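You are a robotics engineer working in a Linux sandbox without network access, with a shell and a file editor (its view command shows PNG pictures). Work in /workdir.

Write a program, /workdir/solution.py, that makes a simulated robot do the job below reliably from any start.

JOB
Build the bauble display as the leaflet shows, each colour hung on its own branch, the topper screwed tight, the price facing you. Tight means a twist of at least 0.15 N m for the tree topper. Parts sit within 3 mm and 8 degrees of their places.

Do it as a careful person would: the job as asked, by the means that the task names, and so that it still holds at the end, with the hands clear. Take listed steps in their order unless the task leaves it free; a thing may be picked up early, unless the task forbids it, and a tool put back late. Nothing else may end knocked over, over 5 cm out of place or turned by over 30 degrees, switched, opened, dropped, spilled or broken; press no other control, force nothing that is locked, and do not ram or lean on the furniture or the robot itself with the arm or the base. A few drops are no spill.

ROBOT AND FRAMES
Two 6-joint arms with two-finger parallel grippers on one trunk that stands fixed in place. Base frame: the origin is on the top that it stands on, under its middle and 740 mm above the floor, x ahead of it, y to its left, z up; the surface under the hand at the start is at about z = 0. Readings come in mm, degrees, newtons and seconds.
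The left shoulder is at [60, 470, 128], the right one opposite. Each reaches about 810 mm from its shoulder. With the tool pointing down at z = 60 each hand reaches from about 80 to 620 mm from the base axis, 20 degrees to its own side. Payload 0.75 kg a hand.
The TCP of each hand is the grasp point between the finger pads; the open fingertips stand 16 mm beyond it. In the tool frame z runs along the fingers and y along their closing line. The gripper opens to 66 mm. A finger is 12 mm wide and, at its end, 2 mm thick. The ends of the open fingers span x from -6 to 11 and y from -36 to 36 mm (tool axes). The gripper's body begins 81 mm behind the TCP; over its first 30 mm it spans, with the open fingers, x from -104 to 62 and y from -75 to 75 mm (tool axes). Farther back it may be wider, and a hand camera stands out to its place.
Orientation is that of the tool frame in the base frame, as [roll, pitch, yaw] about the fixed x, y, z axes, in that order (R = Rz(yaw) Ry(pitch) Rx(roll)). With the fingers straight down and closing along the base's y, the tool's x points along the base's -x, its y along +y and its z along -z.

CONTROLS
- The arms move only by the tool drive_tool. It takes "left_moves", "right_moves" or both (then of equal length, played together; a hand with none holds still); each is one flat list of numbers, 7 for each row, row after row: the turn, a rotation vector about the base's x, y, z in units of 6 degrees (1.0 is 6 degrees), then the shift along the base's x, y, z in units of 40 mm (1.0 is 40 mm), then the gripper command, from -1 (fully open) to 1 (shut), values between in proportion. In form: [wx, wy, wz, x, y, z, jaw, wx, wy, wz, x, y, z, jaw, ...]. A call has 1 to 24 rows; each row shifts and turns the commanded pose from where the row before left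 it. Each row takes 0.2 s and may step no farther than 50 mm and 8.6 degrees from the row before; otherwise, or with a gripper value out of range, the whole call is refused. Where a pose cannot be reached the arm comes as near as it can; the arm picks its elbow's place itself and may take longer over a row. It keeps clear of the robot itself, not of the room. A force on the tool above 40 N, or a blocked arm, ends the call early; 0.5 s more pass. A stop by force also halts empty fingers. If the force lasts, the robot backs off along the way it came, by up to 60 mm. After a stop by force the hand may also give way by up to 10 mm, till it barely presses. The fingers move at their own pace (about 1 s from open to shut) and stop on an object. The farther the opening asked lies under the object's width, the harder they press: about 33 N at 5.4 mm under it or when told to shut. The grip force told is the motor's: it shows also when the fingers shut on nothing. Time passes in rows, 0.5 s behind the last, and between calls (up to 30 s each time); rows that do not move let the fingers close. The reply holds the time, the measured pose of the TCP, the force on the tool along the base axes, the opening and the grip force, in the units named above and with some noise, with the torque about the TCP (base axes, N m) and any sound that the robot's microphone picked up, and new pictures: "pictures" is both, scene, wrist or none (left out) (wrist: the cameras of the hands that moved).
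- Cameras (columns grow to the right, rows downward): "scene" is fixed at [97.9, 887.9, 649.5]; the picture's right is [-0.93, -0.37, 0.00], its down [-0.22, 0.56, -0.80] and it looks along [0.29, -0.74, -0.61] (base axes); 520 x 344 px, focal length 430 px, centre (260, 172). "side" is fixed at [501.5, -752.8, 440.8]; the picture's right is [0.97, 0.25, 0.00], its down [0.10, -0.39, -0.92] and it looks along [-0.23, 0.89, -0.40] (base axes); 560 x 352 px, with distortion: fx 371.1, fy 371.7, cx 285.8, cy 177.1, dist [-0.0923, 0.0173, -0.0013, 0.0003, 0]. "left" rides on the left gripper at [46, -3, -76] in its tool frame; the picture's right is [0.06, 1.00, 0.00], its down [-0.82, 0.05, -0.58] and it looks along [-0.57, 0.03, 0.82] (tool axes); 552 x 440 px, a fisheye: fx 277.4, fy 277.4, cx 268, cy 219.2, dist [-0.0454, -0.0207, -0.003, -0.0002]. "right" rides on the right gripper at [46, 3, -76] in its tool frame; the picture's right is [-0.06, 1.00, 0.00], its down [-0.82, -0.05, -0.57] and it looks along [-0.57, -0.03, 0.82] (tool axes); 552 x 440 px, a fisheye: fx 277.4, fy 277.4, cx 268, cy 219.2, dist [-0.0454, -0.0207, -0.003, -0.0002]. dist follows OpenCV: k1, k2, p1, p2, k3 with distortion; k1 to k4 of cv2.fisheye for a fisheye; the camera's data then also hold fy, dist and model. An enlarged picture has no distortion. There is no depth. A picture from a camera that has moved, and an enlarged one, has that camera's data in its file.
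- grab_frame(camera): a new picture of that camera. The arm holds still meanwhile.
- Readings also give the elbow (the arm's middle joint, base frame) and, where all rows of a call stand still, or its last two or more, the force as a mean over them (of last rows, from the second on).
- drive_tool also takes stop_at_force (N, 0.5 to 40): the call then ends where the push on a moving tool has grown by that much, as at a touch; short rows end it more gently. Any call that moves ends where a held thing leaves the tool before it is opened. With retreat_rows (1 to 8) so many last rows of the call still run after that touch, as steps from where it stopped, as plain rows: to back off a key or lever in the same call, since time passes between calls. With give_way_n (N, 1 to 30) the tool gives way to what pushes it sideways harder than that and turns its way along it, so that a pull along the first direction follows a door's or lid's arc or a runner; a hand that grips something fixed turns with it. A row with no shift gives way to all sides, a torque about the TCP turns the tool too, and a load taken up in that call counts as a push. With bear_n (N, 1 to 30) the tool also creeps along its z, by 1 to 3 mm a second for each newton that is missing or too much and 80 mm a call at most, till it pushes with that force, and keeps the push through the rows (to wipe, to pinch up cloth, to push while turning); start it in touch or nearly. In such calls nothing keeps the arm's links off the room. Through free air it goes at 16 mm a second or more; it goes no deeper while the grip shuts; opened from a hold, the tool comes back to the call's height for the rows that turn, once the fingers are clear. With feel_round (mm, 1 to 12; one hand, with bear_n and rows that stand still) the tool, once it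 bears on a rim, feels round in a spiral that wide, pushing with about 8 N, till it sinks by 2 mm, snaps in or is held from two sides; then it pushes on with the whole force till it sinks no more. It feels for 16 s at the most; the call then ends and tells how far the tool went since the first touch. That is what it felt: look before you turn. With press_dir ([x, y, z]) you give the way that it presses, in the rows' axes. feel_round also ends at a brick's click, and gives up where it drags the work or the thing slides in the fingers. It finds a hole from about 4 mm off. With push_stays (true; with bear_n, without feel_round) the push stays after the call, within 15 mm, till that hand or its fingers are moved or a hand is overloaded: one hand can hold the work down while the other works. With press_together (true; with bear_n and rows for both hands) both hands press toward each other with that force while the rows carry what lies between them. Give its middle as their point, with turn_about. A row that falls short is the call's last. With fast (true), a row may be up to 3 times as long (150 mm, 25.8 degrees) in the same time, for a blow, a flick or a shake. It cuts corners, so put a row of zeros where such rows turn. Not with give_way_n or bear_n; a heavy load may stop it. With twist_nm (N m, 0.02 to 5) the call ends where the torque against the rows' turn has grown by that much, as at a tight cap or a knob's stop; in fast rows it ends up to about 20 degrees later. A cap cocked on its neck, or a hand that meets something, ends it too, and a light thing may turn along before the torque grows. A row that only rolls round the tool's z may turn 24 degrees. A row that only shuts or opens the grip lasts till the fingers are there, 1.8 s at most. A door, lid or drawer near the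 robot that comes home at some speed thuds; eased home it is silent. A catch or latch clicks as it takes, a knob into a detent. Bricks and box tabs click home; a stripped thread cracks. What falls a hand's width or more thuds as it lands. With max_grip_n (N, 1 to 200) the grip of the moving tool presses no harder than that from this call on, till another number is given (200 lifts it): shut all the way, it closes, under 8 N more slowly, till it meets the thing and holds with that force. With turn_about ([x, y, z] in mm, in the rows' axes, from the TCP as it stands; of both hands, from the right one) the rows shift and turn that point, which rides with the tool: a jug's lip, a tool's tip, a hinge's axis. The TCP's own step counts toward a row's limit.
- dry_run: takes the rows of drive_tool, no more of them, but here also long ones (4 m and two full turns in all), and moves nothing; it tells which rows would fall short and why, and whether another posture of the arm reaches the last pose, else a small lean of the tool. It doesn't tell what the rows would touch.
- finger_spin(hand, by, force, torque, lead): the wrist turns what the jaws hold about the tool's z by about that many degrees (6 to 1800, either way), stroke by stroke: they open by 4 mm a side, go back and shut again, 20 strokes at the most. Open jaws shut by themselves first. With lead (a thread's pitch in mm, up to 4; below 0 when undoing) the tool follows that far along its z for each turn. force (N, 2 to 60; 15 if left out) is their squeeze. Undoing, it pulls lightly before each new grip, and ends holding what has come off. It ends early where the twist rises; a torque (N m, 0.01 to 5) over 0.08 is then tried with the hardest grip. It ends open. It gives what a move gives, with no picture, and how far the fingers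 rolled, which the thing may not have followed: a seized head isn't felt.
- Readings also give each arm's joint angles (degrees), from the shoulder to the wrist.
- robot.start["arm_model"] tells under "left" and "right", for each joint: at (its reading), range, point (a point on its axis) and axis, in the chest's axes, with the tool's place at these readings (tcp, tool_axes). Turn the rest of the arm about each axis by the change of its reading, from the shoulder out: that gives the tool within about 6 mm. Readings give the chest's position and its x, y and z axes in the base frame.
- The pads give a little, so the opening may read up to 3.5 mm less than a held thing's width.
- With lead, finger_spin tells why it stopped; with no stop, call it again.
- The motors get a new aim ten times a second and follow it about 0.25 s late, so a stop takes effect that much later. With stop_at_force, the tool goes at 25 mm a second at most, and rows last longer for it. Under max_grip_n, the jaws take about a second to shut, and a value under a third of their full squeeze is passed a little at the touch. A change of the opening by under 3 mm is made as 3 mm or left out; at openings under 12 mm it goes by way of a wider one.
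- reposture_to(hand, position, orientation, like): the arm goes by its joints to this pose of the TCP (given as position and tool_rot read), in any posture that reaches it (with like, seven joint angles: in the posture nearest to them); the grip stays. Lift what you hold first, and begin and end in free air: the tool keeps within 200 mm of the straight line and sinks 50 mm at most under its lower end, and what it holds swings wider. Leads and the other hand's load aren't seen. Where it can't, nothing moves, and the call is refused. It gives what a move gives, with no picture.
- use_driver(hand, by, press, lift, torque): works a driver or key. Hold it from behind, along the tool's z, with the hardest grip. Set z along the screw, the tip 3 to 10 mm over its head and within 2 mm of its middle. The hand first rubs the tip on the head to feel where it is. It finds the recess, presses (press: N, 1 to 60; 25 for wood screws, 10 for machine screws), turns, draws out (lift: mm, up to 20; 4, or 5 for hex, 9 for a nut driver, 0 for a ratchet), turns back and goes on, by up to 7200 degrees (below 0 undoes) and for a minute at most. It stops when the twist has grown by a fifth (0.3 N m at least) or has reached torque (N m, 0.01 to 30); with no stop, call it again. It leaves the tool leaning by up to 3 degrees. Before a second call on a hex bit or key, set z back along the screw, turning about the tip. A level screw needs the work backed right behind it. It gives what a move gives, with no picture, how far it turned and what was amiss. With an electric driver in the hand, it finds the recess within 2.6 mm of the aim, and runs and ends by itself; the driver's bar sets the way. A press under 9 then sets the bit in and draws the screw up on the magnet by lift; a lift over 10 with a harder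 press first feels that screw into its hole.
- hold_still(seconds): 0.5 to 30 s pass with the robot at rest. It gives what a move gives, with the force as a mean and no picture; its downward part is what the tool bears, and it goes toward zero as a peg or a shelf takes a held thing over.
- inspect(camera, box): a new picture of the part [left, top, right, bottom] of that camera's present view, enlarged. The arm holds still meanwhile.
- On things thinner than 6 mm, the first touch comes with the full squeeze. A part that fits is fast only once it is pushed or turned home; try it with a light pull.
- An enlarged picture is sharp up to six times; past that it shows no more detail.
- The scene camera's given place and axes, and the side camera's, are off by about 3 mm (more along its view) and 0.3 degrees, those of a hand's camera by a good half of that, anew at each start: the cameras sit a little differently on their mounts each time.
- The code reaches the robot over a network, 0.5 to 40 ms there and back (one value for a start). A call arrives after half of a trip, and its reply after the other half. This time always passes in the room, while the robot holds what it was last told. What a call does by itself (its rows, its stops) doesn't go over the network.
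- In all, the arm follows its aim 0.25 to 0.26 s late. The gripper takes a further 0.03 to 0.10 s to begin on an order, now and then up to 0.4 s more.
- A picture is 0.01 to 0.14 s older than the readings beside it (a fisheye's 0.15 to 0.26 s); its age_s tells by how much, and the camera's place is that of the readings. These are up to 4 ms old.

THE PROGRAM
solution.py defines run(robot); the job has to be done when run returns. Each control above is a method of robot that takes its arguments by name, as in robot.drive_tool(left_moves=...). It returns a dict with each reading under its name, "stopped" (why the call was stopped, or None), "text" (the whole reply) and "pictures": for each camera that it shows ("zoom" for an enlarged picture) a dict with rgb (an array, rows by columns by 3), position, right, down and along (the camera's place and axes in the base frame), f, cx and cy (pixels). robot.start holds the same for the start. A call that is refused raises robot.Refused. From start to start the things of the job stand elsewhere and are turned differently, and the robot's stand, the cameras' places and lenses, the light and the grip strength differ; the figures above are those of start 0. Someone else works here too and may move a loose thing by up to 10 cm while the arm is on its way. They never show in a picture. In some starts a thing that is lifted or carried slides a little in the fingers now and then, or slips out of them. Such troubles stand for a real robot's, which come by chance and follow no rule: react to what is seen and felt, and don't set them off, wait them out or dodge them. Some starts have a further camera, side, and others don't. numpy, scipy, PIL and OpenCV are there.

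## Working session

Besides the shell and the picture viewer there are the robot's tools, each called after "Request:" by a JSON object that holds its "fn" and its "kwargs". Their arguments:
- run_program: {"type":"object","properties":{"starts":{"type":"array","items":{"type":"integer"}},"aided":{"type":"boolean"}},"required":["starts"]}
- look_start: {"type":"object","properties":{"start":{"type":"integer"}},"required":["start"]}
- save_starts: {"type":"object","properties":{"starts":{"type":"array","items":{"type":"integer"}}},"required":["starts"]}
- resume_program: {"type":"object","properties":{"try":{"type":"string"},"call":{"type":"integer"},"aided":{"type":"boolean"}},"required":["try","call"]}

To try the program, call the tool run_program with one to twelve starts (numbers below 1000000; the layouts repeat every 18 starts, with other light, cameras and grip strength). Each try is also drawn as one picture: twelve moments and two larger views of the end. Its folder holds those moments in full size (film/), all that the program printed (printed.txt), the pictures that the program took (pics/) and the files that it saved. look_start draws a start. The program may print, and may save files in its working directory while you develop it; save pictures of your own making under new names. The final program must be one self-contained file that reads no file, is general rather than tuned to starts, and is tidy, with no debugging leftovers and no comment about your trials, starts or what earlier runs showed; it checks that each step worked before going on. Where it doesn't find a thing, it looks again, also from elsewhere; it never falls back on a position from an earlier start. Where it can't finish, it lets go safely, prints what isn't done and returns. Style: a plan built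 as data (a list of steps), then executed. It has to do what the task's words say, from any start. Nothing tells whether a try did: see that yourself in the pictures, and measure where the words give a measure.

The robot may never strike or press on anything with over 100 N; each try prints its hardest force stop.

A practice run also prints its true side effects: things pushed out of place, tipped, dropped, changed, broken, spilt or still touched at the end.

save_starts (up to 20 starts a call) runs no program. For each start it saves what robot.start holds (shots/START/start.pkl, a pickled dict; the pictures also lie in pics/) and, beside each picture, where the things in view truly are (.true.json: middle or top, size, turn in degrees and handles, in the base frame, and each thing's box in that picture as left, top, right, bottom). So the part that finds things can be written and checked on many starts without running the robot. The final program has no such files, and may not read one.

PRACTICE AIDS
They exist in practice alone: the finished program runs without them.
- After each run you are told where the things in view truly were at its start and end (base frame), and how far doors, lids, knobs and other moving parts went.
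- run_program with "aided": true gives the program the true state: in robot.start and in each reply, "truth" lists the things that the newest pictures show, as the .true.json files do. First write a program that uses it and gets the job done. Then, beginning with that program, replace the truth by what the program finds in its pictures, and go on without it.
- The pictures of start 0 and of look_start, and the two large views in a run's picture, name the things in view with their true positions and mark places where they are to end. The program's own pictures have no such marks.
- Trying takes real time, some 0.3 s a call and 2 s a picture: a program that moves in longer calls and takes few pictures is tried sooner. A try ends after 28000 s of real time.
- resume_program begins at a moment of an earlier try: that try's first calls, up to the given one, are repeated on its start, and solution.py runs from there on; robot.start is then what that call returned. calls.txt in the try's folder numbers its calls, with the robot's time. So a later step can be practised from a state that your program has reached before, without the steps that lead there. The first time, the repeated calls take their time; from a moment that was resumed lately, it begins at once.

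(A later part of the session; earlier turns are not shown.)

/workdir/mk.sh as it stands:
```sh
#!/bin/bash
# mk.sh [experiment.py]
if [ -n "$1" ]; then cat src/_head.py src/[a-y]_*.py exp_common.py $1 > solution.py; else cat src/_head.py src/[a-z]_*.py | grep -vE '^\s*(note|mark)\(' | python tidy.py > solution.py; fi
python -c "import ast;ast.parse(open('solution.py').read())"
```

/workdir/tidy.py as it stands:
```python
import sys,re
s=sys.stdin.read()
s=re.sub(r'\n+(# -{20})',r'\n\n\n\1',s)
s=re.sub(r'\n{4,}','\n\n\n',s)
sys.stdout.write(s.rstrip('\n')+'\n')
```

Request:
{"fn": "run_program", "kwargs": {"starts": [4728,4616,5258,5807,5917,6013,6124,6237,6352,6450,6566,6675]}}

```text
start 4728: the program ran to its end; ended at 1788 s after 1257 calls; force stops 0; side effects: none; picture: runs/053_start4728/film.png
truly, at the start (base frame, mm): marble base middle [406.0, 134.0, 141.0], turned -90.0 degrees; long sleeve middle [496.0, -17.0, 38.0], turned -103.0 degrees; longest branch middle [479.0, -240.0, 7.0], turned -6.0 degrees; hooked bauble middle [276.0, 478.0, 47.0], turned -97.0 degrees; hooked bauble middle [328.0, 411.0, 47.0], turned -97.0 degrees; hooked bauble middle [321.0, 351.0, 47.0], turned -97.0 degrees; hooked bauble middle [454.0, 455.0, 47.0], turned -97.0 degrees; short sleeve middle [236.0, 263.0, 18.0], turned -82.0 degrees; long branch middle [426.0, -165.0, 7.0], turned 10.0 degrees; hooked bauble middle [261.0, 359.0, 47.0], turned -97.0 degrees; hooked bauble middle [395.0, 463.0, 47.0], turned -97.0 degrees; short sleeve middle [277.0, 218.0, 18.0], turned -85.0 degrees; short branch middle [403.0, -95.0, 7.0], turned 2.0 degrees; hooked bauble middle [335.0, 470.0, 47.0], turned -97.0 degrees; hooked bauble middle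 [380.0, 344.0, 47.0], turned -97.0 degrees; short sleeve middle [387.0, 268.0, 18.0], turned -101.0 degrees
truly, at the end (base frame, mm): marble base middle [407.0, 134.0, 141.0], turned -90.0 degrees; long sleeve middle [407.0, 133.0, 68.0], turned -102.0 degrees; longest branch middle [407.0, 134.0, 112.0], turned 90.0 degrees; hooked bauble middle [406.0, 70.0, 78.0], turned 1.0 degrees; hooked bauble middle [407.0, 199.0, 78.0], turned -2.0 degrees; hooked bauble middle [406.0, 13.0, 78.0], turned 0.0 degrees; hooked bauble middle [408.0, 256.0, 78.0], turned 0.0 degrees; short sleeve middle [406.0, 134.0, 137.0], turned -156.0 degrees; long branch middle [407.0, 134.0, 162.0], turned -180.0 degrees; hooked bauble middle [310.0, 134.0, 128.0], turned -90.0 degrees; hooked bauble middle [504.0, 134.0, 128.0], turned -89.0 degrees; short sleeve middle [406.0, 134.0, 187.0], turned -105.0 degrees; short branch middle [407.0, 134.0, 212.0], turned 89.0 degrees; hooked bauble middle [408.0, 208.0, 178.0], turned -2.0 degrees; hooked bauble middle [405.0, 60.0, 178.0], turned -1.0 degrees; short sleeve middle [407.0, 133.0, 237.0], turned -150.0 degrees

start 4616: the program ran to its end; ended at 1846 s after 1288 calls; force stops 0; side effects: none; picture: runs/053_start4616/film.png
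truly, at the start (base frame, mm): marble base middle [395.0, 146.0, 141.0], turned -78.0 degrees; long sleeve middle [407.0, 14.0, 38.0], turned -68.0 degrees; longest branch middle [397.0, -251.0, 7.0], turned 1.0 degrees; hooked bauble middle [215.0, 469.0, 47.0], turned -93.0 degrees; hooked bauble middle [272.0, 406.0, 47.0], turned -93.0 degrees; hooked bauble middle [269.0, 346.0, 47.0], turned -93.0 degrees; hooked bauble middle [395.0, 460.0, 47.0], turned -93.0 degrees; short sleeve middle [200.0, 204.0, 18.0], turned -116.0 degrees; long branch middle [426.0, -186.0, 7.0], turned 12.0 degrees; hooked bauble middle [209.0, 349.0, 47.0], turned -93.0 degrees; hooked bauble middle [335.0, 463.0, 47.0], turned -93.0 degrees; short sleeve middle [222.0, 252.0, 18.0], turned -74.0 degrees; short branch middle [381.0, -108.0, 7.0], turned 1.0 degrees; hooked bauble middle [275.0, 466.0, 47.0], turned -93.0 degrees; hooked bauble middle [329.0, 343.0, 47.0], turned -93.0 degrees; short sleeve middle [359.0, 263.0, 18.0], turned -60.0 degrees
truly, at the end (base frame, mm): marble base middle [393.0, 144.0, 141.0], turned -80.0 degrees; long sleeve middle [393.0, 144.0, 68.0], turned -128.0 degrees; longest branch middle [393.0, 144.0, 112.0], turned 100.0 degrees; hooked bauble middle [381.0, 209.0, 78.0], turned 7.0 degrees; hooked bauble middle [404.0, 80.0, 78.0], turned 14.0 degrees; hooked bauble middle [372.0, 264.0, 78.0], turned 10.0 degrees; hooked bauble middle [414.0, 24.0, 78.0], turned 10.0 degrees; short sleeve middle [393.0, 144.0, 187.0], turned -45.0 degrees; long branch middle [393.0, 144.0, 162.0], turned 10.0 degrees; hooked bauble middle [490.0, 160.0, 128.0], turned -81.0 degrees; hooked bauble middle [297.0, 128.0, 128.0], turned -81.0 degrees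; short sleeve middle [393.0, 144.0, 137.0], turned -133.0 degrees; short branch middle [393.0, 144.0, 212.0], turned 98.0 degrees; hooked bauble middle [383.0, 217.0, 178.0], turned 8.0 degrees; hooked bauble middle [404.0, 70.0, 178.0], turned 8.0 degrees; short sleeve middle [393.0, 144.0, 237.0], turned -128.0 degrees
hang a red bauble on the longest branch, 65 mm from the post: the red bauble does not sit well in the left hand

start 5258: the program ran to its end; ended at 1841 s after 1288 calls; force stops 0; side effects: none; picture: runs/053_start5258/film.png
truly, at the start (base frame, mm): marble base middle [393.0, 161.0, 141.0], turned -107.0 degrees; long sleeve middle [467.0, -25.0, 38.0], turned -104.0 degrees; longest branch middle [420.0, -227.0, 7.0], turned 10.0 degrees; hooked bauble middle [292.0, 482.0, 47.0], turned -88.0 degrees; hooked bauble middle [354.0, 424.0, 47.0], turned -88.0 degrees; hooked bauble middle [357.0, 364.0, 47.0], turned -88.0 degrees; hooked bauble middle [472.0, 489.0, 47.0], turned -88.0 degrees; short sleeve middle [185.0, 187.0, 18.0], turned -74.0 degrees; long branch middle [341.0, -160.0, 7.0], turned 0.0 degrees; hooked bauble middle [297.0, 362.0, 47.0], turned -88.0 degrees; hooked bauble middle [412.0, 486.0, 47.0], turned -88.0 degrees; short sleeve middle [261.0, 171.0, 18.0], turned -120.0 degrees; short branch middle [440.0, -108.0, 7.0], turned -2.0 degrees; hooked bauble middle [352.0, 484.0, 47.0], turned -88.0 degrees; hooked bauble middle [416.0, 367.0, 47.0], turned -88.0 degrees; short sleeve middle [267.0, 274.0, 18.0], turned -111.0 degrees
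truly, at the end (base frame, mm): marble base middle [388.0, 156.0, 141.0], turned -99.0 degrees; long sleeve middle [389.0, 155.0, 68.0], turned -177.0 degrees; longest branch middle [389.0, 156.0, 112.0], turned 84.0 degrees; hooked bauble middle [396.0, 221.0, 78.0], turned -9.0 degrees; hooked bauble middle [382.0, 91.0, 78.0], turned -6.0 degrees; hooked bauble middle [401.0, 276.0, 78.0], turned -6.0 degrees; hooked bauble middle [376.0, 34.0, 78.0], turned -6.0 degrees; short sleeve middle [389.0, 156.0, 187.0], turned -115.0 degrees; long branch middle [389.0, 156.0, 162.0], turned 170.0 degrees; hooked bauble middle [293.0, 173.0, 128.0], turned -101.0 degrees; hooked bauble middle [485.0, 138.0, 128.0], turned -101.0 degrees; short sleeve middle [389.0, 156.0, 237.0], turned 129.0 degrees; short branch middle [389.0, 155.0, 212.0], turned 79.0 degrees; hooked bauble middle [403.0, 229.0, 178.0], turned -11.0 degrees; hooked bauble middle [374.0, 84.0, 178.0], turned -12.0 degrees; short sleeve middle [389.0, 155.0, 137.0], turned -145.0 degrees

start 5807: the program ran to its end; ended at 1784 s after 1270 calls; force stops 0; side effects: none; picture: runs/053_start5807/film.png
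truly, at the start (base frame, mm): marble base middle [350.0, 154.0, 141.0], turned -104.0 degrees; long sleeve middle [442.0, 31.0, 38.0], turned -97.0 degrees; longest branch middle [278.0, -204.0, 7.0], turned 2.0 degrees; hooked bauble middle [232.0, 492.0, 47.0], turned -91.0 degrees; hooked bauble middle [290.0, 431.0, 47.0], turned -91.0 degrees; hooked bauble middle [288.0, 371.0, 47.0], turned -91.0 degrees; hooked bauble middle [411.0, 487.0, 47.0], turned -91.0 degrees; short sleeve middle [202.0, 145.0, 18.0], turned -81.0 degrees; long branch middle [348.0, -158.0, 7.0], turned 0.0 degrees; hooked bauble middle [228.0, 372.0, 47.0], turned -91.0 degrees; hooked bauble middle [352.0, 489.0, 47.0], turned -91.0 degrees; short sleeve middle [210.0, 93.0, 18.0], turned -115.0 degrees; short branch middle [364.0, -93.0, 7.0], turned -1.0 degrees; hooked bauble middle [292.0, 491.0, 47.0], turned -91.0 degrees; hooked bauble middle [348.0, 369.0, 47.0], turned -91.0 degrees; short sleeve middle [232.0, 272.0, 18.0], turned -126.0 degrees
truly, at the end (base frame, mm): marble base middle [345.0, 151.0, 141.0], turned -111.0 degrees; long sleeve middle [345.0, 151.0, 68.0], turned 145.0 degrees; longest branch middle [345.0, 152.0, 112.0], turned 69.0 degrees; hooked bauble middle [368.0, 211.0, 78.0], turned -22.0 degrees; hooked bauble middle [321.0, 90.0, 78.0], turned -21.0 degrees; hooked bauble middle [388.0, 265.0, 78.0], turned -21.0 degrees; hooked bauble middle [301.0, 37.0, 78.0], turned -21.0 degrees; short sleeve middle [344.0, 152.0, 187.0], turned -139.0 degrees; long branch middle [344.0, 152.0, 162.0], turned 159.0 degrees; hooked bauble middle [253.0, 187.0, 128.0], turned -111.0 degrees; hooked bauble middle [436.0, 116.0, 128.0], turned -109.0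 degrees; short sleeve middle [344.0, 152.0, 237.0], turned -129.0 degrees; short branch middle [345.0, 152.0, 212.0], turned -113.0 degrees; hooked bauble middle [315.0, 83.0, 178.0], turned -23.0 degrees; hooked bauble middle [373.0, 219.0, 178.0], turned -23.0 degrees; short sleeve middle [344.0, 152.0, 137.0], turned 15.0 degrees

start 5917: the program ran to its end; ended at 1854 s after 1295 calls; force stops 0; side effects: none; picture: runs/053_start5917/film.png
truly, at the start (base frame, mm): marble base middle [406.0, 141.0, 141.0], turned -72.0 degrees; long sleeve middle [428.0, 24.0, 38.0], turned -89.0 degrees; longest branch middle [305.0, -213.0, 7.0], turned 5.0 degrees; hooked bauble middle [309.0, 472.0, 47.0], turned -93.0 degrees; hooked bauble middle [365.0, 409.0, 47.0], turned -93.0 degrees; hooked bauble middle [362.0, 349.0, 47.0], turned -93.0 degrees; hooked bauble middle [489.0, 461.0, 47.0], turned -93.0 degrees; short sleeve middle [176.0, 220.0, 18.0], turned -85.0 degrees; long branch middle [381.0, -150.0, 7.0], turned 3.0 degrees; hooked bauble middle [302.0, 353.0, 47.0], turned -93.0 degrees; hooked bauble middle [429.0, 465.0, 47.0], turned -93.0 degrees; short sleeve middle [286.0, 179.0, 18.0], turned -94.0 degrees; short branch middle [343.0, -99.0, 7.0], turned -1.0 degrees; hooked bauble middle [369.0, 469.0, 47.0], turned -93.0 degrees; hooked bauble middle [422.0, 345.0, 47.0], turned -93.0 degrees; short sleeve middle [344.0, 280.0, 18.0], turned -126.0 degrees
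truly, at the end (base frame, mm): marble base middle [412.0, 143.0, 141.0], turned -85.0 degrees; long sleeve middle [412.0, 142.0, 68.0], turned -160.0 degrees; longest branch middle [412.0, 143.0, 112.0], turned 91.0 degrees; hooked bauble middle [411.0, 208.0, 78.0], turned -2.0 degrees; hooked bauble middle [414.0, 78.0, 78.0], turned 2.0 degrees; hooked bauble middle [410.0, 264.0, 78.0], turned 2.0 degrees; hooked bauble middle [415.0, 21.0, 78.0], turned 2.0 degrees; short sleeve middle [412.0, 143.0, 137.0], turned 76.0 degrees; long branch middle [412.0, 142.0, 162.0], turned -175.0 degrees; hooked bauble middle [315.0, 135.0, 128.0], turned -86.0 degrees; hooked bauble middle [510.0, 151.0, 128.0], turned -86.0 degrees; short sleeve middle [412.0, 142.0, 237.0], turned -132.0 degrees; short branch middle [412.0, 142.0, 212.0], turned -86.0 degrees; hooked bauble middle [417.0, 69.0, 178.0], turned 4.0 degrees; hooked bauble middle [407.0, 216.0, 178.0], turned 4.0 degrees; short sleeve middle [412.0, 142.0, 187.0], turned 109.0 degrees

start 6013: the program ran to its end; ended at 1792 s after 1284 calls; force stops 0; side effects: none; picture: runs/053_start6013/film.png
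truly, at the start (base frame, mm): marble base middle [353.0, 125.0, 141.0], turned -95.0 degrees; long sleeve middle [452.0, 103.0, 38.0], turned -83.0 degrees; longest branch middle [301.0, -233.0, 7.0], turned -12.0 degrees; hooked bauble middle [240.0, 464.0, 47.0], turned -93.0 degrees; hooked bauble middle [296.0, 400.0, 47.0], turned -93.0 degrees; hooked bauble middle [293.0, 340.0, 47.0], turned -93.0 degrees; hooked bauble middle [419.0, 453.0, 47.0], turned -93.0 degrees; short sleeve middle [229.0, 150.0, 18.0], turned -89.0 degrees; long branch middle [335.0, -149.0, 7.0], turned 1.0 degrees; hooked bauble middle [233.0, 344.0, 47.0], turned -93.0 degrees; hooked bauble middle [360.0, 457.0, 47.0], turned -93.0 degrees; short sleeve middle [239.0, 205.0, 18.0], turned -96.0 degrees; short branch middle [398.0, -98.0, 7.0], turned 4.0 degrees; hooked bauble middle [300.0, 460.0, 47.0], turned -93.0 degrees; hooked bauble middle [352.0, 337.0, 47.0], turned -93.0 degrees; short sleeve middle [252.0, 250.0, 18.0], turned -108.0 degrees
truly, at the end (base frame, mm): marble base middle [354.0, 125.0, 141.0], turned -96.0 degrees; long sleeve middle [354.0, 125.0, 68.0], turned 9.0 degrees; longest branch middle [354.0, 125.0, 112.0], turned 83.0 degrees; hooked bauble middle [347.0, 61.0, 78.0], turned -3.0 degrees; hooked bauble middle [362.0, 190.0, 78.0], turned -10.0 degrees; hooked bauble middle [341.0, 3.0, 78.0], turned -6.0 degrees; hooked bauble middle [368.0, 247.0, 78.0], turned -6.0 degrees; short sleeve middle [354.0, 125.0, 237.0], turned -31.0 degrees; long branch middle [354.0, 125.0, 162.0], turned 172.0 degrees; hooked bauble middle [257.0, 139.0, 128.0], turned -98.0 degrees; hooked bauble middle [451.0, 111.0, 128.0], turned -98.0 degrees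; short sleeve middle [354.0, 126.0, 187.0], turned -117.0 degrees; short branch middle [354.0, 125.0, 212.0], turned 81.0 degrees; hooked bauble middle [366.0, 197.0, 178.0], turned -9.0 degrees; hooked bauble middle [342.0, 52.0, 178.0], turned -9.0 degrees; short sleeve middle [354.0, 125.0, 137.0], turned -131.0 degrees

start 6124: the program ran to its end; ended at 1719 s after 1244 calls; force stops 0; side effects: none; picture: runs/053_start6124/film.png
truly, at the start (base frame, mm): marble base middle [418.0, 134.0, 141.0], turned -90.0 degrees; long sleeve middle [474.0, -37.0, 38.0], turned -120.0 degrees; longest branch middle [393.0, -240.0, 7.0], turned 2.0 degrees; hooked bauble middle [227.0, 456.0, 47.0], turned -88.0 degrees; hooked bauble middle [289.0, 398.0, 47.0], turned -88.0 degrees; hooked bauble middle [290.0, 338.0, 47.0], turned -88.0 degrees; hooked bauble middle [407.0, 461.0, 47.0], turned -88.0 degrees; short sleeve middle [152.0, 158.0, 18.0], turned -86.0 degrees; long branch middle [354.0, -176.0, 7.0], turned 6.0 degrees; hooked bauble middle [230.0, 336.0, 47.0], turned -88.0 degrees; hooked bauble middle [347.0, 460.0, 47.0], turned -88.0 degrees; short sleeve middle [289.0, 200.0, 18.0], turned -78.0 degrees; short branch middle [378.0, -109.0, 7.0], turned -5.0 degrees; hooked bauble middle [287.0, 458.0, 47.0], turned -88.0 degrees; hooked bauble middle [350.0, 340.0, 47.0], turned -88.0 degrees; short sleeve middle [405.0, 260.0, 18.0], turned -63.0 degrees
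truly, at the end (base frame, mm): marble base middle [420.0, 135.0, 141.0], turned -93.0 degrees; long sleeve middle [420.0, 135.0, 68.0], turned -93.0 degrees; longest branch middle [420.0, 135.0, 112.0], turned 87.0 degrees; hooked bauble middle [423.0, 200.0, 78.0], turned -7.0 degrees; hooked bauble middle [417.0, 70.0, 78.0], turned -3.0 degrees; hooked bauble middle [425.0, 256.0, 78.0], turned -3.0 degrees; hooked bauble middle [414.0, 14.0, 78.0], turned -2.0 degrees; short sleeve middle [419.0, 135.0, 137.0], turned 82.0 degrees; long branch middle [420.0, 135.0, 162.0], turned 177.0 degrees; hooked bauble middle [322.0, 140.0, 128.0], turned -93.0 degrees; hooked bauble middle [518.0, 130.0, 128.0], turned -93.0 degrees; short sleeve middle [420.0, 135.0, 187.0], turned -136.0 degrees; short branch middle [420.0, 135.0, 212.0], turned -94.0 degrees; hooked bauble middle [425.0, 209.0, 178.0], turned -8.0 degrees; hooked bauble middle [414.0, 62.0, 178.0], turned -4.0 degrees; short sleeve middle [420.0, 135.0, 237.0], turned -115.0 degrees

start 6237: the program ran to its end; ended at 1719 s after 1233 calls; force stops 0; side effects: none; picture: runs/053_start6237/film.png
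truly, at the start (base frame, mm): marble base middle [356.0, 136.0, 141.0], turned -94.0 degrees; long sleeve middle [446.0, -6.0, 38.0], turned -89.0 degrees; longest branch middle [407.0, -261.0, 7.0], turned 5.0 degrees; hooked bauble middle [278.0, 467.0, 47.0], turned -94.0 degrees; hooked bauble middle [333.0, 403.0, 47.0], turned -94.0 degrees; hooked bauble middle [329.0, 343.0, 47.0], turned -94.0 degrees; hooked bauble middle [458.0, 453.0, 47.0], turned -94.0 degrees; short sleeve middle [194.0, 213.0, 18.0], turned -110.0 degrees; long branch middle [315.0, -177.0, 7.0], turned -10.0 degrees; hooked bauble middle [269.0, 347.0, 47.0], turned -94.0 degrees; hooked bauble middle [398.0, 458.0, 47.0], turned -94.0 degrees; short sleeve middle [192.0, 168.0, 18.0], turned -110.0 degrees; short branch middle [360.0, -91.0, 7.0], turned 1.0 degrees; hooked bauble middle [338.0, 462.0, 47.0], turned -94.0 degrees; hooked bauble middle [388.0, 338.0, 47.0], turned -94.0 degrees; short sleeve middle [287.0, 267.0, 18.0], turned -86.0 degrees
truly, at the end (base frame, mm): marble base middle [356.0, 136.0, 141.0], turned -97.0 degrees; long sleeve middle [356.0, 136.0, 68.0], turned -86.0 degrees; longest branch middle [356.0, 136.0, 112.0], turned 84.0 degrees; hooked bauble middle [363.0, 201.0, 78.0], turned -10.0 degrees; hooked bauble middle [349.0, 71.0, 78.0], turned -6.0 degrees; hooked bauble middle [369.0, 258.0, 78.0], turned -6.0 degrees; hooked bauble middle [343.0, 15.0, 78.0], turned -6.0 degrees; short sleeve middle [356.0, 136.0, 137.0], turned -59.0 degrees; long branch middle [356.0, 136.0, 162.0], turned 173.0 degrees; hooked bauble middle [453.0, 124.0, 128.0], turned -96.0 degrees; hooked bauble middle [259.0, 147.0, 128.0], turned -96.0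 degrees; short sleeve middle [356.0, 136.0, 237.0], turned -165.0 degrees; short branch middle [356.0, 136.0, 212.0], turned -99.0 degrees; hooked bauble middle [345.0, 63.0, 178.0], turned -9.0 degrees; hooked bauble middle [367.0, 209.0, 178.0], turned -9.0 degrees; short sleeve middle [355.0, 136.0, 187.0], turned -151.0 degrees

start 6352: the program ran to its end; ended at 1814 s after 1301 calls; force stops 0; side effects: none; picture: runs/053_start6352/film.png
truly, at the start (base frame, mm): marble base middle [375.0, 151.0, 141.0], turned -128.0 degrees; long sleeve middle [446.0, -4.0, 38.0], turned -103.0 degrees; longest branch middle [383.0, -237.0, 7.0], turned -7.0 degrees; hooked bauble middle [228.0, 487.0, 47.0], turned -97.0 degrees; hooked bauble middle [280.0, 420.0, 47.0], turned -97.0 degrees; hooked bauble middle [272.0, 360.0, 47.0], turned -97.0 degrees; hooked bauble middle [407.0, 464.0, 47.0], turned -97.0 degrees; short sleeve middle [224.0, 257.0, 18.0], turned -110.0 degrees; long branch middle [372.0, -169.0, 7.0], turned -5.0 degrees; hooked bauble middle [213.0, 368.0, 47.0], turned -97.0 degrees; hooked bauble middle [347.0, 472.0, 47.0], turned -97.0 degrees; short sleeve middle [360.0, 276.0, 18.0], turned -94.0 degrees; short branch middle [345.0, -109.0, 7.0], turned 1.0 degrees; hooked bauble middle [288.0, 479.0, 47.0], turned -97.0 degrees; hooked bauble middle [332.0, 353.0, 47.0], turned -97.0 degrees; short sleeve middle [216.0, 139.0, 18.0], turned -65.0 degrees
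truly, at the end (base frame, mm): marble base middle [359.0, 148.0, 141.0], turned -125.0 degrees; long sleeve middle [359.0, 148.0, 68.0], turned 137.0 degrees; longest branch middle [359.0, 148.0, 112.0], turned 58.0 degrees; hooked bauble middle [324.0, 93.0, 78.0], turned -28.0 degrees; hooked bauble middle [393.0, 203.0, 78.0], turned -36.0 degrees; hooked bauble middle [295.0, 44.0, 78.0], turned -31.0 degrees; hooked bauble middle [423.0, 252.0, 78.0], turned -32.0 degrees; short sleeve middle [359.0, 148.0, 137.0], turned 107.0 degrees; long branch middle [359.0, 148.0, 162.0], turned 145.0 degrees; hooked bauble middle [438.0, 91.0, 128.0], turned -126.0 degrees; hooked bauble middle [279.0, 205.0, 128.0], turned -125.0 degrees; short sleeve middle [359.0, 148.0, 187.0], turned -121.0 degrees; short branch middle [359.0, 148.0, 212.0], turned 53.0 degrees; hooked bauble middle [403.0, 207.0, 178.0], turned -37.0 degrees; hooked bauble middle [315.0, 89.0, 178.0], turned -36.0 degrees; short sleeve middle [359.0, 148.0, 237.0], turned -124.0 degrees

start 6450: the program ran to its end; ended at 1830 s after 1265 calls; force stops 0; side effects: none; picture: runs/053_start6450/film.png
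truly, at the start (base frame, mm): marble base middle [402.0, 157.0, 141.0], turned -81.0 degrees; long sleeve middle [486.0, 24.0, 38.0], turned -92.0 degrees; longest branch middle [389.0, -253.0, 7.0], turned 4.0 degrees; hooked bauble middle [246.0, 486.0, 47.0], turned -95.0 degrees; hooked bauble middle [300.0, 421.0, 47.0], turned -95.0 degrees; hooked bauble middle [295.0, 361.0, 47.0], turned -95.0 degrees; hooked bauble middle [426.0, 469.0, 47.0], turned -95.0 degrees; short sleeve middle [189.0, 267.0, 18.0], turned -98.0 degrees; long branch middle [282.0, -151.0, 7.0], turned -3.0 degrees; hooked bauble middle [235.0, 367.0, 47.0], turned -95.0 degrees; hooked bauble middle [366.0, 475.0, 47.0], turned -95.0 degrees; short sleeve middle [262.0, 287.0, 18.0], turned -95.0 degrees; short branch middle [365.0, -105.0, 7.0], turned 0.0 degrees; hooked bauble middle [306.0, 480.0, 47.0], turned -95.0 degrees; hooked bauble middle [354.0, 355.0, 47.0], turned -95.0 degrees; short sleeve middle [214.0, 170.0, 18.0], turned -93.0 degrees
truly, at the end (base frame, mm): marble base middle [404.0, 159.0, 141.0], turned -83.0 degrees; long sleeve middle [404.0, 159.0, 68.0], turned -94.0 degrees; longest branch middle [404.0, 159.0, 112.0], turned 97.0 degrees; hooked bauble middle [397.0, 223.0, 78.0], turned 3.0 degrees; hooked bauble middle [411.0, 94.0, 78.0], turned 11.0 degrees; hooked bauble middle [390.0, 280.0, 78.0], turned 7.0 degrees; hooked bauble middle [418.0, 37.0, 78.0], turned 7.0 degrees; short sleeve middle [404.0, 159.0, 137.0], turned 174.0 degrees; long branch middle [404.0, 159.0, 162.0], turned -173.0 degrees; hooked bauble middle [502.0, 171.0, 128.0], turned -83.0 degrees; hooked bauble middle [307.0, 147.0, 128.0], turned -83.0 degrees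; short sleeve middle [404.0, 159.0, 187.0], turned 167.0 degrees; short branch middle [404.0, 159.0, 212.0], turned 95.0 degrees; hooked bauble middle [397.0, 233.0, 178.0], turned 6.0 degrees; hooked bauble middle [411.0, 85.0, 178.0], turned 6.0 degrees; short sleeve middle [403.0, 159.0, 237.0], turned -147.0 degrees

start 6566: the program ran to its end; ended at 1792 s after 1260 calls; force stops 0; side effects: none; picture: runs/053_start6566/film.png
truly, at the start (base frame, mm): marble base middle [359.0, 119.0, 141.0], turned -90.0 degrees; long sleeve middle [419.0, 19.0, 38.0], turned -65.0 degrees; longest branch middle [439.0, -246.0, 7.0], turned -2.0 degrees; hooked bauble middle [259.0, 471.0, 47.0], turned -87.0 degrees; hooked bauble middle [323.0, 414.0, 47.0], turned -87.0 degrees; hooked bauble middle [326.0, 354.0, 47.0], turned -87.0 degrees; hooked bauble middle [439.0, 481.0, 47.0], turned -87.0 degrees; short sleeve middle [185.0, 202.0, 18.0], turned -129.0 degrees; long branch middle [309.0, -175.0, 7.0], turned 5.0 degrees; hooked bauble middle [266.0, 351.0, 47.0], turned -87.0 degrees; hooked bauble middle [379.0, 478.0, 47.0], turned -87.0 degrees; short sleeve middle [177.0, 125.0, 18.0], turned -90.0 degrees; short branch middle [347.0, -105.0, 7.0], turned 1.0 degrees; hooked bauble middle [319.0, 474.0, 47.0], turned -87.0 degrees; hooked bauble middle [386.0, 358.0, 47.0], turned -87.0 degrees; short sleeve middle [261.0, 258.0, 18.0], turned -127.0 degrees
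truly, at the end (base frame, mm): marble base middle [361.0, 121.0, 141.0], turned -92.0 degrees; long sleeve middle [361.0, 121.0, 68.0], turned -92.0 degrees; longest branch middle [361.0, 121.0, 112.0], turned 88.0 degrees; hooked bauble middle [358.0, 56.0, 78.0], turned -1.0 degrees; hooked bauble middle [363.0, 185.0, 78.0], turned -7.0 degrees; hooked bauble middle [356.0, -1.0, 78.0], turned -2.0 degrees; hooked bauble middle [366.0, 243.0, 78.0], turned -2.0 degrees; short sleeve middle [361.0, 121.0, 187.0], turned 177.0 degrees; long branch middle [361.0, 120.0, 162.0], turned 177.0 degrees; hooked bauble middle [263.0, 125.0, 128.0], turned -93.0 degrees; hooked bauble middle [458.0, 116.0, 128.0], turned -93.0 degrees; short sleeve middle [360.0, 121.0, 237.0], turned -142.0 degrees; short branch middle [361.0, 121.0, 212.0], turned -94.0 degrees; hooked bauble middle [356.0, 47.0, 178.0], turned -4.0 degrees; hooked bauble middle [366.0, 194.0, 178.0], turned -4.0 degrees; short sleeve middle [360.0, 121.0, 137.0], turned 136.0 degrees

start 6675: the program ran to its end; ended at 1874 s after 1311 calls; force stops 0; side effects: none; picture: runs/053_start6675/film.png
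truly, at the start (base frame, mm): marble base middle [388.0, 99.0, 141.0], turned -90.0 degrees; long sleeve middle [467.0, -32.0, 38.0], turned -83.0 degrees; longest branch middle [249.0, -224.0, 7.0], turned -1.0 degrees; hooked bauble middle [232.0, 459.0, 47.0], turned -86.0 degrees; hooked bauble middle [296.0, 404.0, 47.0], turned -86.0 degrees; hooked bauble middle [301.0, 344.0, 47.0], turned -86.0 degrees; hooked bauble middle [412.0, 473.0, 47.0], turned -86.0 degrees; short sleeve middle [216.0, 167.0, 18.0], turned -93.0 degrees; long branch middle [384.0, -171.0, 7.0], turned 4.0 degrees; hooked bauble middle [241.0, 340.0, 47.0], turned -86.0 degrees; hooked bauble middle [352.0, 468.0, 47.0], turned -86.0 degrees; short sleeve middle [284.0, 228.0, 18.0], turned -53.0 degrees; short branch middle [297.0, -114.0, 7.0], turned -4.0 degrees; hooked bauble middle [292.0, 464.0, 47.0], turned -86.0 degrees; hooked bauble middle [361.0, 349.0, 47.0], turned -86.0 degrees; short sleeve middle [420.0, 210.0, 18.0], turned -60.0 degrees
truly, at the end (base frame, mm): marble base middle [389.0, 99.0, 141.0], turned -91.0 degrees; long sleeve middle [388.0, 99.0, 68.0], turned -74.0 degrees; longest branch middle [389.0, 99.0, 112.0], turned 89.0 degrees; hooked bauble middle [390.0, 164.0, 78.0], turned -5.0 degrees; hooked bauble middle [388.0, 34.0, 78.0], turned 3.0 degrees; hooked bauble middle [391.0, 221.0, 78.0], turned -1.0 degrees; hooked bauble middle [387.0, -22.0, 78.0], turned -1.0 degrees; short sleeve middle [388.0, 99.0, 187.0], turned -166.0 degrees; long branch middle [389.0, 99.0, 162.0], turned 179.0 degrees; hooked bauble middle [292.0, 101.0, 128.0], turned -91.0 degrees; hooked bauble middle [487.0, 97.0, 128.0], turned -91.0 degrees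; short sleeve middle [389.0, 99.0, 137.0], turned -78.0 degrees; short branch middle [389.0, 99.0, 212.0], turned 87.0 degrees; hooked bauble middle [385.0, 25.0, 178.0], turned -2.0 degrees; hooked bauble middle [392.0, 173.0, 178.0], turned -3.0 degrees; short sleeve middle [389.0, 99.0, 237.0], turned 22.0 degrees
slide on the long sleeve: the long sleeve does not sit well in the left hand
```

```bash
cd /workdir && ./mk.sh && python lint.py; cmp solution.py final_c.py && echo same; wc solution.py; grep -n "note(\|mark(\|open(\|imwrite\|truth" solution.py | head
```

```text
unused def run
unused in hides {'eye', 'margin'}
unused in cloud {'spacing'}
attrs never read set()
undefined set()
lines 2324 longest 140 over 140: 0
same
  2324  14731 114098 solution.py
```

```bash
cd /workdir && sed -n 1,420p solution.py
```

```text
"""Builds the bauble display as its leaflet shows.

PLAN, near the end, lists the leaflet's steps; run() carries them out one by one. Each part is a small
solid model that is found by fitting its edges to the pictures of the hands' cameras. The arms are
calibrated on the marble base first, and every fine move is aimed from a picture that shows both the
held part and its target. Each step checks its own result. Where one goes wrong, the things are looked
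for anew and the step is tried again; where that doesn't help, the hands let go and stand clear.

Lengths are in mm and angles in degrees; a pose is a 4 x 4 matrix.
"""
from collections import namedtuple
from functools import lru_cache
from itertools import product

import cv2
import numpy as np
from scipy.optimize import least_squares
from scipy.spatial import ConvexHull
from scipy.spatial.transform import Rotation


# ---------------------------------------------------------------- poses

def turn(vector):
    """Rotation matrix of a rotation vector in degrees."""
    return cv2.Rodrigues(np.radians(np.asarray(vector, float)))[0]


def turn_vector(R):
    return np.degrees(Rotation.from_matrix(R).as_rotvec())


def rot_x(a):
    return turn([a, 0, 0])


def rot_y(a):
    return turn([0, a, 0])


def rot_z(a):
    return turn([0, 0, a])


def pose(p=(0, 0, 0), R=None):
    T = np.eye(4)
    T[:3, 3] = p
    if R is not None:
        T[:3, :3] = R
    return T


def upright(x, y, z=0.0, yaw=0.0):
    return pose((x, y, z), rot_z(yaw))


def inverse(T):
    return pose(-T[:3, :3].T @ T[:3, 3], T[:3, :3].T)


def carry(T, points):
    return np.asarray(points, float) @ T[:3, :3].T + T[:3, 3]


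def shifted(T, d):
    return pose(T[:3, 3] + d, T[:3, :3])


def nudged(T, d):
    """T shifted by d[:3] and turned by d[3:] about its own origin, in the outer axes."""
    return pose(T[:3, 3] + d[:3], turn(d[3:]) @ T[:3, :3])


def difference(A, B):
    """The nudge that takes B to A."""
    return np.r_[A[:3, 3] - B[:3, 3], turn_vector(A[:3, :3] @ B[:3, :3].T)]


def play(place, pivot, sizes):
    """The covariance of a pose that may shift along, and turn about, the axes of a pivot by some sizes."""
    R = pivot[:3, :3]
    B = np.block([[R, np.radians(np.cross(R.T, place[:3, 3] - pivot[:3, 3]).T)], [np.zeros((3, 3)), R]]) * sizes
    return B @ B.T


def heading(v):
    return float(np.degrees(np.arctan2(v[1], v[0])))


def wrap(a, period=360.0):
    return (a + period / 2) % period - period / 2


def unit(v):
    v = np.asarray(v, float)
    return v / (np.linalg.norm(v, axis=-1, keepdims=True) + 1e-12)


def lean(T):
    """Degrees between the z axis of T and the vertical."""
    return float(np.degrees(np.arccos(np.clip(T[2, 2], -1, 1))))


def pointing(azimuth, tilt):
    """Tool axes with the fingers tilted from straight down toward an azimuth, closing level."""
    return rot_z(azimuth) @ rot_y(180 - tilt)


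# ---------------------------------------------------------------- shapes
# Every shape gives its outline as seen from an eye, what it hides, distances to it, and a cloud.

def along_edges(a, b, spacing):
    """Points spread over the segments a-b, and the segment that each belongs to."""
    counts = np.maximum(1, np.round(np.linalg.norm(b - a, axis=1) / spacing)).astype(int)
    index = np.repeat(np.arange(len(a)), counts)
    step = np.arange(len(index)) - np.repeat(np.cumsum(counts) - counts, counts)
    return a[index] + ((step + 0.5) / counts[index])[:, None] * (b - a)[index], index


class Solid:
    """The convex hull of some points."""

    def __init__(self, points, material=None, creases=True):
        self.material, self.creases = material, creases
        self.corners = np.asarray(points, float)
        hull = ConvexHull(self.corners)
        self.planes = np.unique(np.round(hull.equations, 6), axis=0)
        edges = []
        for i, (face, neighbours) in enumerate(zip(hull.simplices, hull.neighbors)):
            for k, j in enumerate(neighbours):
                if j > i and hull.equations[i, :3] @ hull.equations[j, :3] < 0.99999:
                    edges.append((face[k - 1], face[k - 2], i, j))
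        a, b, i, j = np.array(edges).T
        self.a, self.b = self.corners[a], self.corners[b]
        self.n1, self.n2 = hull.equations[i, :3], hull.equations[j, :3]

    def outline(self, eye, spacing):
        sight = unit(eye - self.a)
        f1, f2 = (sight * self.n1).sum(1), (sight * self.n2).sum(1)
        rim = (f1 > 0) != (f2 > 0)
        sharp = (self.n1 * self.n2).sum(1) < 0.6
        keep = rim | (sharp & (np.minimum(f1, f2) > 0.15) & self.creases)
        points, i = along_edges(self.a[keep], self.b[keep], spacing)
        return points, unit(self.b - self.a)[keep][i], unit(self.n1 + self.n2)[keep][i], rim[keep][i]

    def hides(self, eye, points, margin):
        start = self.planes[:, :3] @ eye + self.planes[:, 3] - margin
        slope = (points - eye) @ self.planes[:, :3].T
        t = -start / np.where(np.abs(slope) < 1e-9, 1e-9, slope)
        enter = np.where(slope < 0, t, 0).max(1)
        leave = np.where(slope >= 0, t, 1).min(1)
        return enter < np.minimum(leave, 1)

    def distance(self, points):
        return (points @ self.planes[:, :3].T + self.planes[:, 3]).max(1)

    def cloud(self, spacing):
        points = np.vstack([self.corners, along_edges(self.a, self.b, spacing)[0]])
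        points = points[np.unique(np.round(points / (0.7 * spacing)), axis=0, return_index=True)[1]]
        return np.c_[points, np.zeros(len(points))]


class Rod:
    """A capsule from a to b; with a = b, a ball."""

    def __init__(self, a, b, radius, material=None):
        self.a, self.b = np.asarray(a, float), np.asarray(b, float)
        self.radius, self.material = radius, material
        self.length = np.linalg.norm(self.b - self.a)

    def outline(self, eye, spacing):
        if self.length > 0:
            axis = unit(self.b - self.a)
            centres = along_edges(self.a[None], self.b[None], spacing)[0]
            toward = eye - self.a - axis * ((eye - self.a) @ axis)
            side = unit(np.cross(axis, toward))
            across = np.repeat([side, -side], len(centres), axis=0)
            centres = np.vstack([centres, centres])
            tangents = np.tile(axis, (len(centres), 1))
        else:
            toward = eye - self.a
            u = unit(np.cross(toward, [0.3, 0.5, 0.8]))
            v = unit(np.cross(toward, u))
            t = np.linspace(0, 2 * np.pi, max(8, int(2 * np.pi * self.radius / spacing)), endpoint=False)[:, None]
            across, tangents, centres = np.cos(t) * u + np.sin(t) * v, np.cos(t) * v - np.sin(t) * u, self.a
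        s = min(self.radius / (np.linalg.norm(toward) + 1e-9), 0.99)
        out = across * np.sqrt(1 - s * s) + unit(toward) * s
        return centres + self.radius * out, tangents, out, np.ones(len(out), bool)

    def hides(self, eye, points, margin):
        ray, axis, gap = points - eye, self.b - self.a, eye - self.a
        rr, ra, aa = (ray * ray).sum(1), ray @ axis, axis @ axis
        s = np.clip((rr * (gap @ axis) - ra * (ray @ gap)) / (rr * aa - ra * ra + 1e-9), 0, 1)
        t = np.clip((s * ra - ray @ gap) / rr, 0, 1)
        return self.distance(eye + t[:, None] * ray) < margin

    def distance(self, points):
        axis = self.b - self.a
        s = np.clip((points - self.a) @ axis / (axis @ axis + 1e-9), 0, 1)
        return np.linalg.norm(points - self.a - s[:, None] * axis, axis=1) - self.radius

    def cloud(self, spacing):
        spine = np.linspace(self.a, self.b, 1 + int(np.ceil(self.length / max(spacing, self.radius / 2))))
        return np.c_[spine, np.full(len(spine), self.radius)]


class Face:
    """The rim of a flat patch or an opening. Its material is what shows inside."""

    def __init__(self, corners, normal, material="dark"):
        self.a = np.asarray(corners, float)
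        self.b = np.roll(self.a, -1, axis=0)
        self.normal, self.material = np.asarray(normal, float), material

    def outline(self, eye, spacing):
        keep = unit(eye - self.a) @ self.normal > 0.15
        points, i = along_edges(self.a[keep], self.b[keep], spacing)
        tangents = unit(self.b - self.a)[keep][i]
        out = np.cross(tangents, self.normal)
        out *= np.sign(((points - self.a.mean(0)) * out).sum(1))[:, None]
        return points, tangents, out, np.ones(len(out), bool)

    def hides(self, eye, points, margin):
        return np.zeros(len(points), bool)

    def distance(self, points):
        return np.full(len(points), np.inf)

    def cloud(self, spacing):
        return np.zeros((0, 4))


class Body:
    """Shapes that move as one. Its cloud is a set of balls (x, y, z, radius) spread over them."""

    def __init__(self, shapes, spacing=5.0):
        self.shapes = shapes
        self.cloud = np.vstack([shape.cloud(spacing) for shape in shapes])
        self.low = (self.cloud[:, :3] - self.cloud[:, 3:]).min(0)
        self.high = (self.cloud[:, :3] + self.cloud[:, 3:]).max(0)

    def cloud_at(self, place):
        return np.c_[carry(place, self.cloud[:, :3]), self.cloud[:, 3]]

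    def gap(self, place, cloud, most=40.0):
        """The distance from this body at a place to a cloud, told up to a limit."""
        points, radii = (cloud[:, :3] - place[:3, 3]) @ place[:3, :3], cloud[:, 3]
        near = np.maximum(self.low - points, points - self.high).max(1) - radii < most
        if not near.any():
            return most
        return min(most, *((shape.distance(points[near]) - radii[near]).min() for shape in self.shapes))


def ring(radius, z, sides=32):
    t = 2 * np.pi * (np.arange(sides) + 0.5) / sides
    return np.c_[radius * np.cos(t), radius * np.sin(t), np.full(sides, z)]


def rectangle(half_x, half_y, z, corner=0.0, centre=(0, 0)):
    t = np.radians([0, 30, 60, 90] if corner else [45])
    arcs = [(sx * (half_x - corner + corner * np.cos(a)), sy * (half_y - corner + corner * np.sin(a)))
            for sx, sy in ((1, 1), (-1, 1), (-1, -1), (1, -1)) for a in t[::sx * sy]]
    return np.c_[np.array(arcs) + centre, np.full(len(arcs), z)]


def block(low, high, material=None):
    return Solid(list(product(*zip(low, high))), material)


def lathe(profile, material=None, sides=32):
    return Solid(np.vstack([ring(r, z, sides) for r, z in profile]), material, creases=False)


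def ball(centre, radius, material=None):
    return Rod(centre, centre, radius, material)


# ---------------------------------------------------------------- the arms' geometry

SHOULDER = {"left": np.array([60.0, 470.0, 128.0]), "right": np.array([60.0, -470.0, 128.0])}
UPPER_ARM, FOREARM, HAND = np.array([59.55, 0.0, 300.0]), 300.0, 199.8
JOINT_LOW = np.array([-170, -98, 25, -168, -100, -168.0])
JOINT_HIGH = np.array([170, 66, 156, 168, 121, 168.0])
TOOL_AXES = rot_y(90)


def chain(side, q):
    """The tool's pose, and a point and an axis for each joint."""
    waist = rot_z(q[0])
    elbow = SHOULDER[side] + waist @ rot_y(q[1]) @ UPPER_ARM
    fore = waist @ rot_y(q[1] + q[2] - 90)
    wrist = elbow + FOREARM * fore[:, 0]
    hand = fore @ rot_x(q[3]) @ rot_y(q[4])
    tool = pose(wrist + HAND * hand[:, 0], hand @ rot_x(q[5]) @ TOOL_AXES)
    points = np.array([SHOULDER[side], SHOULDER[side], elbow, wrist, wrist, wrist])
    axes = np.array([waist[:, 2], waist[:, 1], waist[:, 1], fore[:, 0], hand[:, 1], hand[:, 0]])
    return tool, points, axes


def forward(side, q):
    return chain(side, q)[0]


def jacobian(side, q, point=None):
    """Shift (mm) and turn (degrees) of the tool at a point, for a degree of each joint."""
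    tool, points, axes = chain(side, q)
    point = tool[:3, 3] if point is None else point
    return np.vstack([np.radians(np.cross(axes, point - points)).T, axes.T])


def joints_for(side, T, near=None):
    """Joint angles that give a tool pose, or None beyond the arm's length."""
    w = T[:3, 3] - HAND * T[:3, 2] - SHOULDER[side]
    upper = np.linalg.norm(UPPER_ARM)
    c = (w @ w - upper ** 2 - FOREARM ** 2) / (2 * upper * FOREARM)
    if abs(c) > 1:
        return None
    bend, crank = np.arccos(c), np.arctan2(UPPER_ARM[0], UPPER_ARM[2])
    rise = np.arctan2(w[2], np.hypot(w[0], w[1])) + np.arctan2(FOREARM * np.sin(bend), upper + FOREARM * c)
    arm = [heading(w), 90 - np.degrees(crank + rise), np.degrees(bend + crank)]
    M = (rot_z(arm[0]) @ rot_y(arm[1] + arm[2] - 90)).T @ T[:3, :3] @ TOOL_AXES.T
    wrist = np.degrees([np.arctan2(M[1, 0], -M[2, 0]), np.arccos(np.clip(M[0, 0], -1, 1)), np.arctan2(M[0, 1], M[0, 2])])
    if near is not None:
        ways = [near[3:] + wrap(x - near[3:]) for x in (wrist, wrist * [1, -1, 1] + [180, 0, 180])]
        wrist = min(ways, key=lambda x: np.abs(x - near[3:]).sum())
    return np.r_[arm, wrist]


def to_limits(q):
    """The degrees that are left to the joint nearest to its limit."""
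    return -np.inf if q is None else np.minimum(q - JOINT_LOW, JOINT_HIGH - q).min()


def read_joints(side, reply):
    """The joint angles, refined by the finer readings of the tool and the elbow."""
    sign = -1 if side == "left" else 1
    q = np.array(reply[side + "_joint angles"])[[0, 1, 3, 4, 5, 6]] * [sign, 1, 1, sign, 1, sign]
    read = pose(reply[side + "_position"], Rotation.from_euler("xyz", reply[side + "_tool_rot"], degrees=True).as_matrix())
    tool, points, _ = chain(side, q)
    elbow = jacobian(side, q, points[2])[:3] * [1, 1, 0, 0, 0, 0]
    A = np.vstack([jacobian(side, q), 0.3 * elbow, np.eye(6)])
    b = np.r_[difference(read, tool), 0.3 * (reply[side + "_elbow"] - points[2]), np.zeros(6)]
    return q + np.linalg.lstsq(A, b, rcond=None)[0]


class Trail:
    """How an arm's joints trail their commands: they sag under its weight and lag by their friction.

    A Kalman filter learns an offset and a factor on the friction for each joint, and how far
    the commanded pose has drifted from where it is reckoned to be.
    """
    FRICTION = np.array([0.15, 0.5, 0.45, 0.13, 0.2, 0.19])
    FRICTION_PER_SAG = np.array([0, 0.5, 0.3, 0.3, 0.3, 0])
    SOFTNESS = np.array([[0, 0, 0], [1.1, 0.68, 0.4], [0, 0.33, 0.2], [0, 0, 0.4], [0, 0, 0.5], [0, 0, 0]]) / 300

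    def __init__(self, side):
        self.side, self.push = side, np.zeros(6)
        self.state, self.doubt = np.repeat([0.0, 1.0, 0.0], 6), np.zeros((18, 18))
        self.age(900, 100)

    def age(self, degrees, calls):
        self.doubt = self.doubt + np.diag(np.repeat([5e-5 * degrees, 1e-4 * degrees, 0.04 * calls, 4e-4 * calls], [6, 6, 3, 3]))

    def terms(self, q):
        tool, points, axes = chain(self.side, q)
        links = np.array([points[2] - points[1], points[3] - points[2], tool[:3, 3] - points[3]])
        sag = (self.SOFTNESS * (axes @ np.cross(links, [0, 0, -1]).T)).sum(1)
        J = jacobian(self.side, q)
        drift = np.linalg.solve(J.T @ J + 0.004 * np.eye(6), J.T)
        friction = (self.FRICTION + self.FRICTION_PER_SAG * np.abs(sag)) * self.push
        return sag, np.c_[np.eye(6), np.diag(friction), drift[:, :3], drift[:, 3:] @ tool[:3, :3]]

    def aim(self, q):
        """The pose to command so that the joints, pushed as they are now, come to rest at q."""
        sag, terms = self.terms(q)
        aim = forward(self.side, q - sag + terms[:, :12] @ self.state[:12])
        return shifted(aim, self.state[12:15]) @ pose(R=turn(self.state[15:]))

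    def learn(self, q, aim, joints):
        """Takes in that some joints, pushed toward an aim, have come to rest at q."""
        wanted, foreseen = joints_for(self.side, aim, q), joints_for(self.side, self.aim(q), q)
        if wanted is None or foreseen is None or not joints.any():
            return
        miss, terms = (wanted - foreseen)[joints], self.terms(q)[1][joints]
        noise = np.diag(np.repeat([0.01, 0, 0.25, 0.02], [6, 6, 3, 3]))
        spread = terms @ (self.doubt + noise) @ terms.T
        spread *= max(1, np.sqrt(miss @ np.linalg.solve(spread, miss) / (3 * len(miss))))
        gain = np.linalg.solve(spread, terms @ self.doubt).T
        self.state = self.state + gain @ miss
        self.doubt = self.doubt - gain @ spread @ gain.T


# ---------------------------------------------------------------- pictures

def ramp(x, zero, one):
    return np.clip((x - zero) / (one - zero), 0, 1)


# How much a pixel looks like each material, from its redness u, blueness v and lightness l,
# all as logarithms and measured against the table top.
MATERIALS = {
    "brass": lambda u, v, l: ramp(v, -0.27, -0.5) * ramp(u, -0.05, 0.08) * ramp(u, 0.9, 0.7),
    "near brass": lambda u, v, l: ramp(cv2.GaussianBlur(MATERIALS["brass"](u, v, l), (0, 0), 5), 0, 0.3),
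    "green": lambda u, v, l: ramp(u, -0.05, -0.25) * ramp(v, 0.1, -0.03),
    "brown": lambda u, v, l: (ramp(u, 0.04, 0.11) * ramp(u, 0.55, 0.4) * ramp(u + v, -0.08, -0.02) * ramp(v, 0.08, 0.0)
                              * ramp(l, -0.1, -0.4)),
    "wood": lambda u, v, l: ramp(u, 0.03, 0.09) * ramp(u, 0.45, 0.3) * ramp(v, -0.06, -0.15) * ramp(v, -0.55, -0.4) * ramp(l, -0.7, -0.3),
    "bead": lambda u, v, l: ramp(u, 0.03, 0.09) * ramp(u, 0.45, 0.3) * ramp(v, -0.06, -0.15) * ramp(v, -0.55, -0.4) * ramp(l, -1.6, -1.1),
    "marble": lambda u, v, l: ramp(l + 3 * v, -0.2, 0.5) * ramp(np.abs(u), 0.1, 0.05),
    "red": lambda u, v, l: ramp(u, 0.45, 0.75) * ramp(v - 0.2 * u, 0.08, -0.04),
    "pink": lambda u, v, l: ramp(u, 0.2, 0.4) * ramp(v - 0.2 * u, -0.04, 0.08),
    "blue": lambda u, v, l: ramp(u, -0.05, -0.25) * ramp(v, 0.05, 0.2),
    "gold": lambda u, v, l: ramp(u, -0.05, 0.0) * ramp(u, 0.14, 0.09) * ramp(v, -0.03, -0.07) * ramp(v, -0.4, -0.3) * ramp(l, -1.2, -0.8),
    "plywood": lambda u, v, l: ramp(u, 0.04, 0.12) * ramp(u, 0.6, 0.45) * ramp(v, -0.03, -0.12) * ramp(v, -0.55, -0.4),
    "reddish": lambda u, v, l: ramp(u, 0.3, 0.55),
    "mirror": lambda u, v, l: np.maximum(ramp(u, 0.5, 0.7), ramp(u, -0.1, -0.3) * ramp(v, 0.05, 0.2)),
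    "dark": lambda u, v, l: ramp(l, 0.2, -2.0),
}
```

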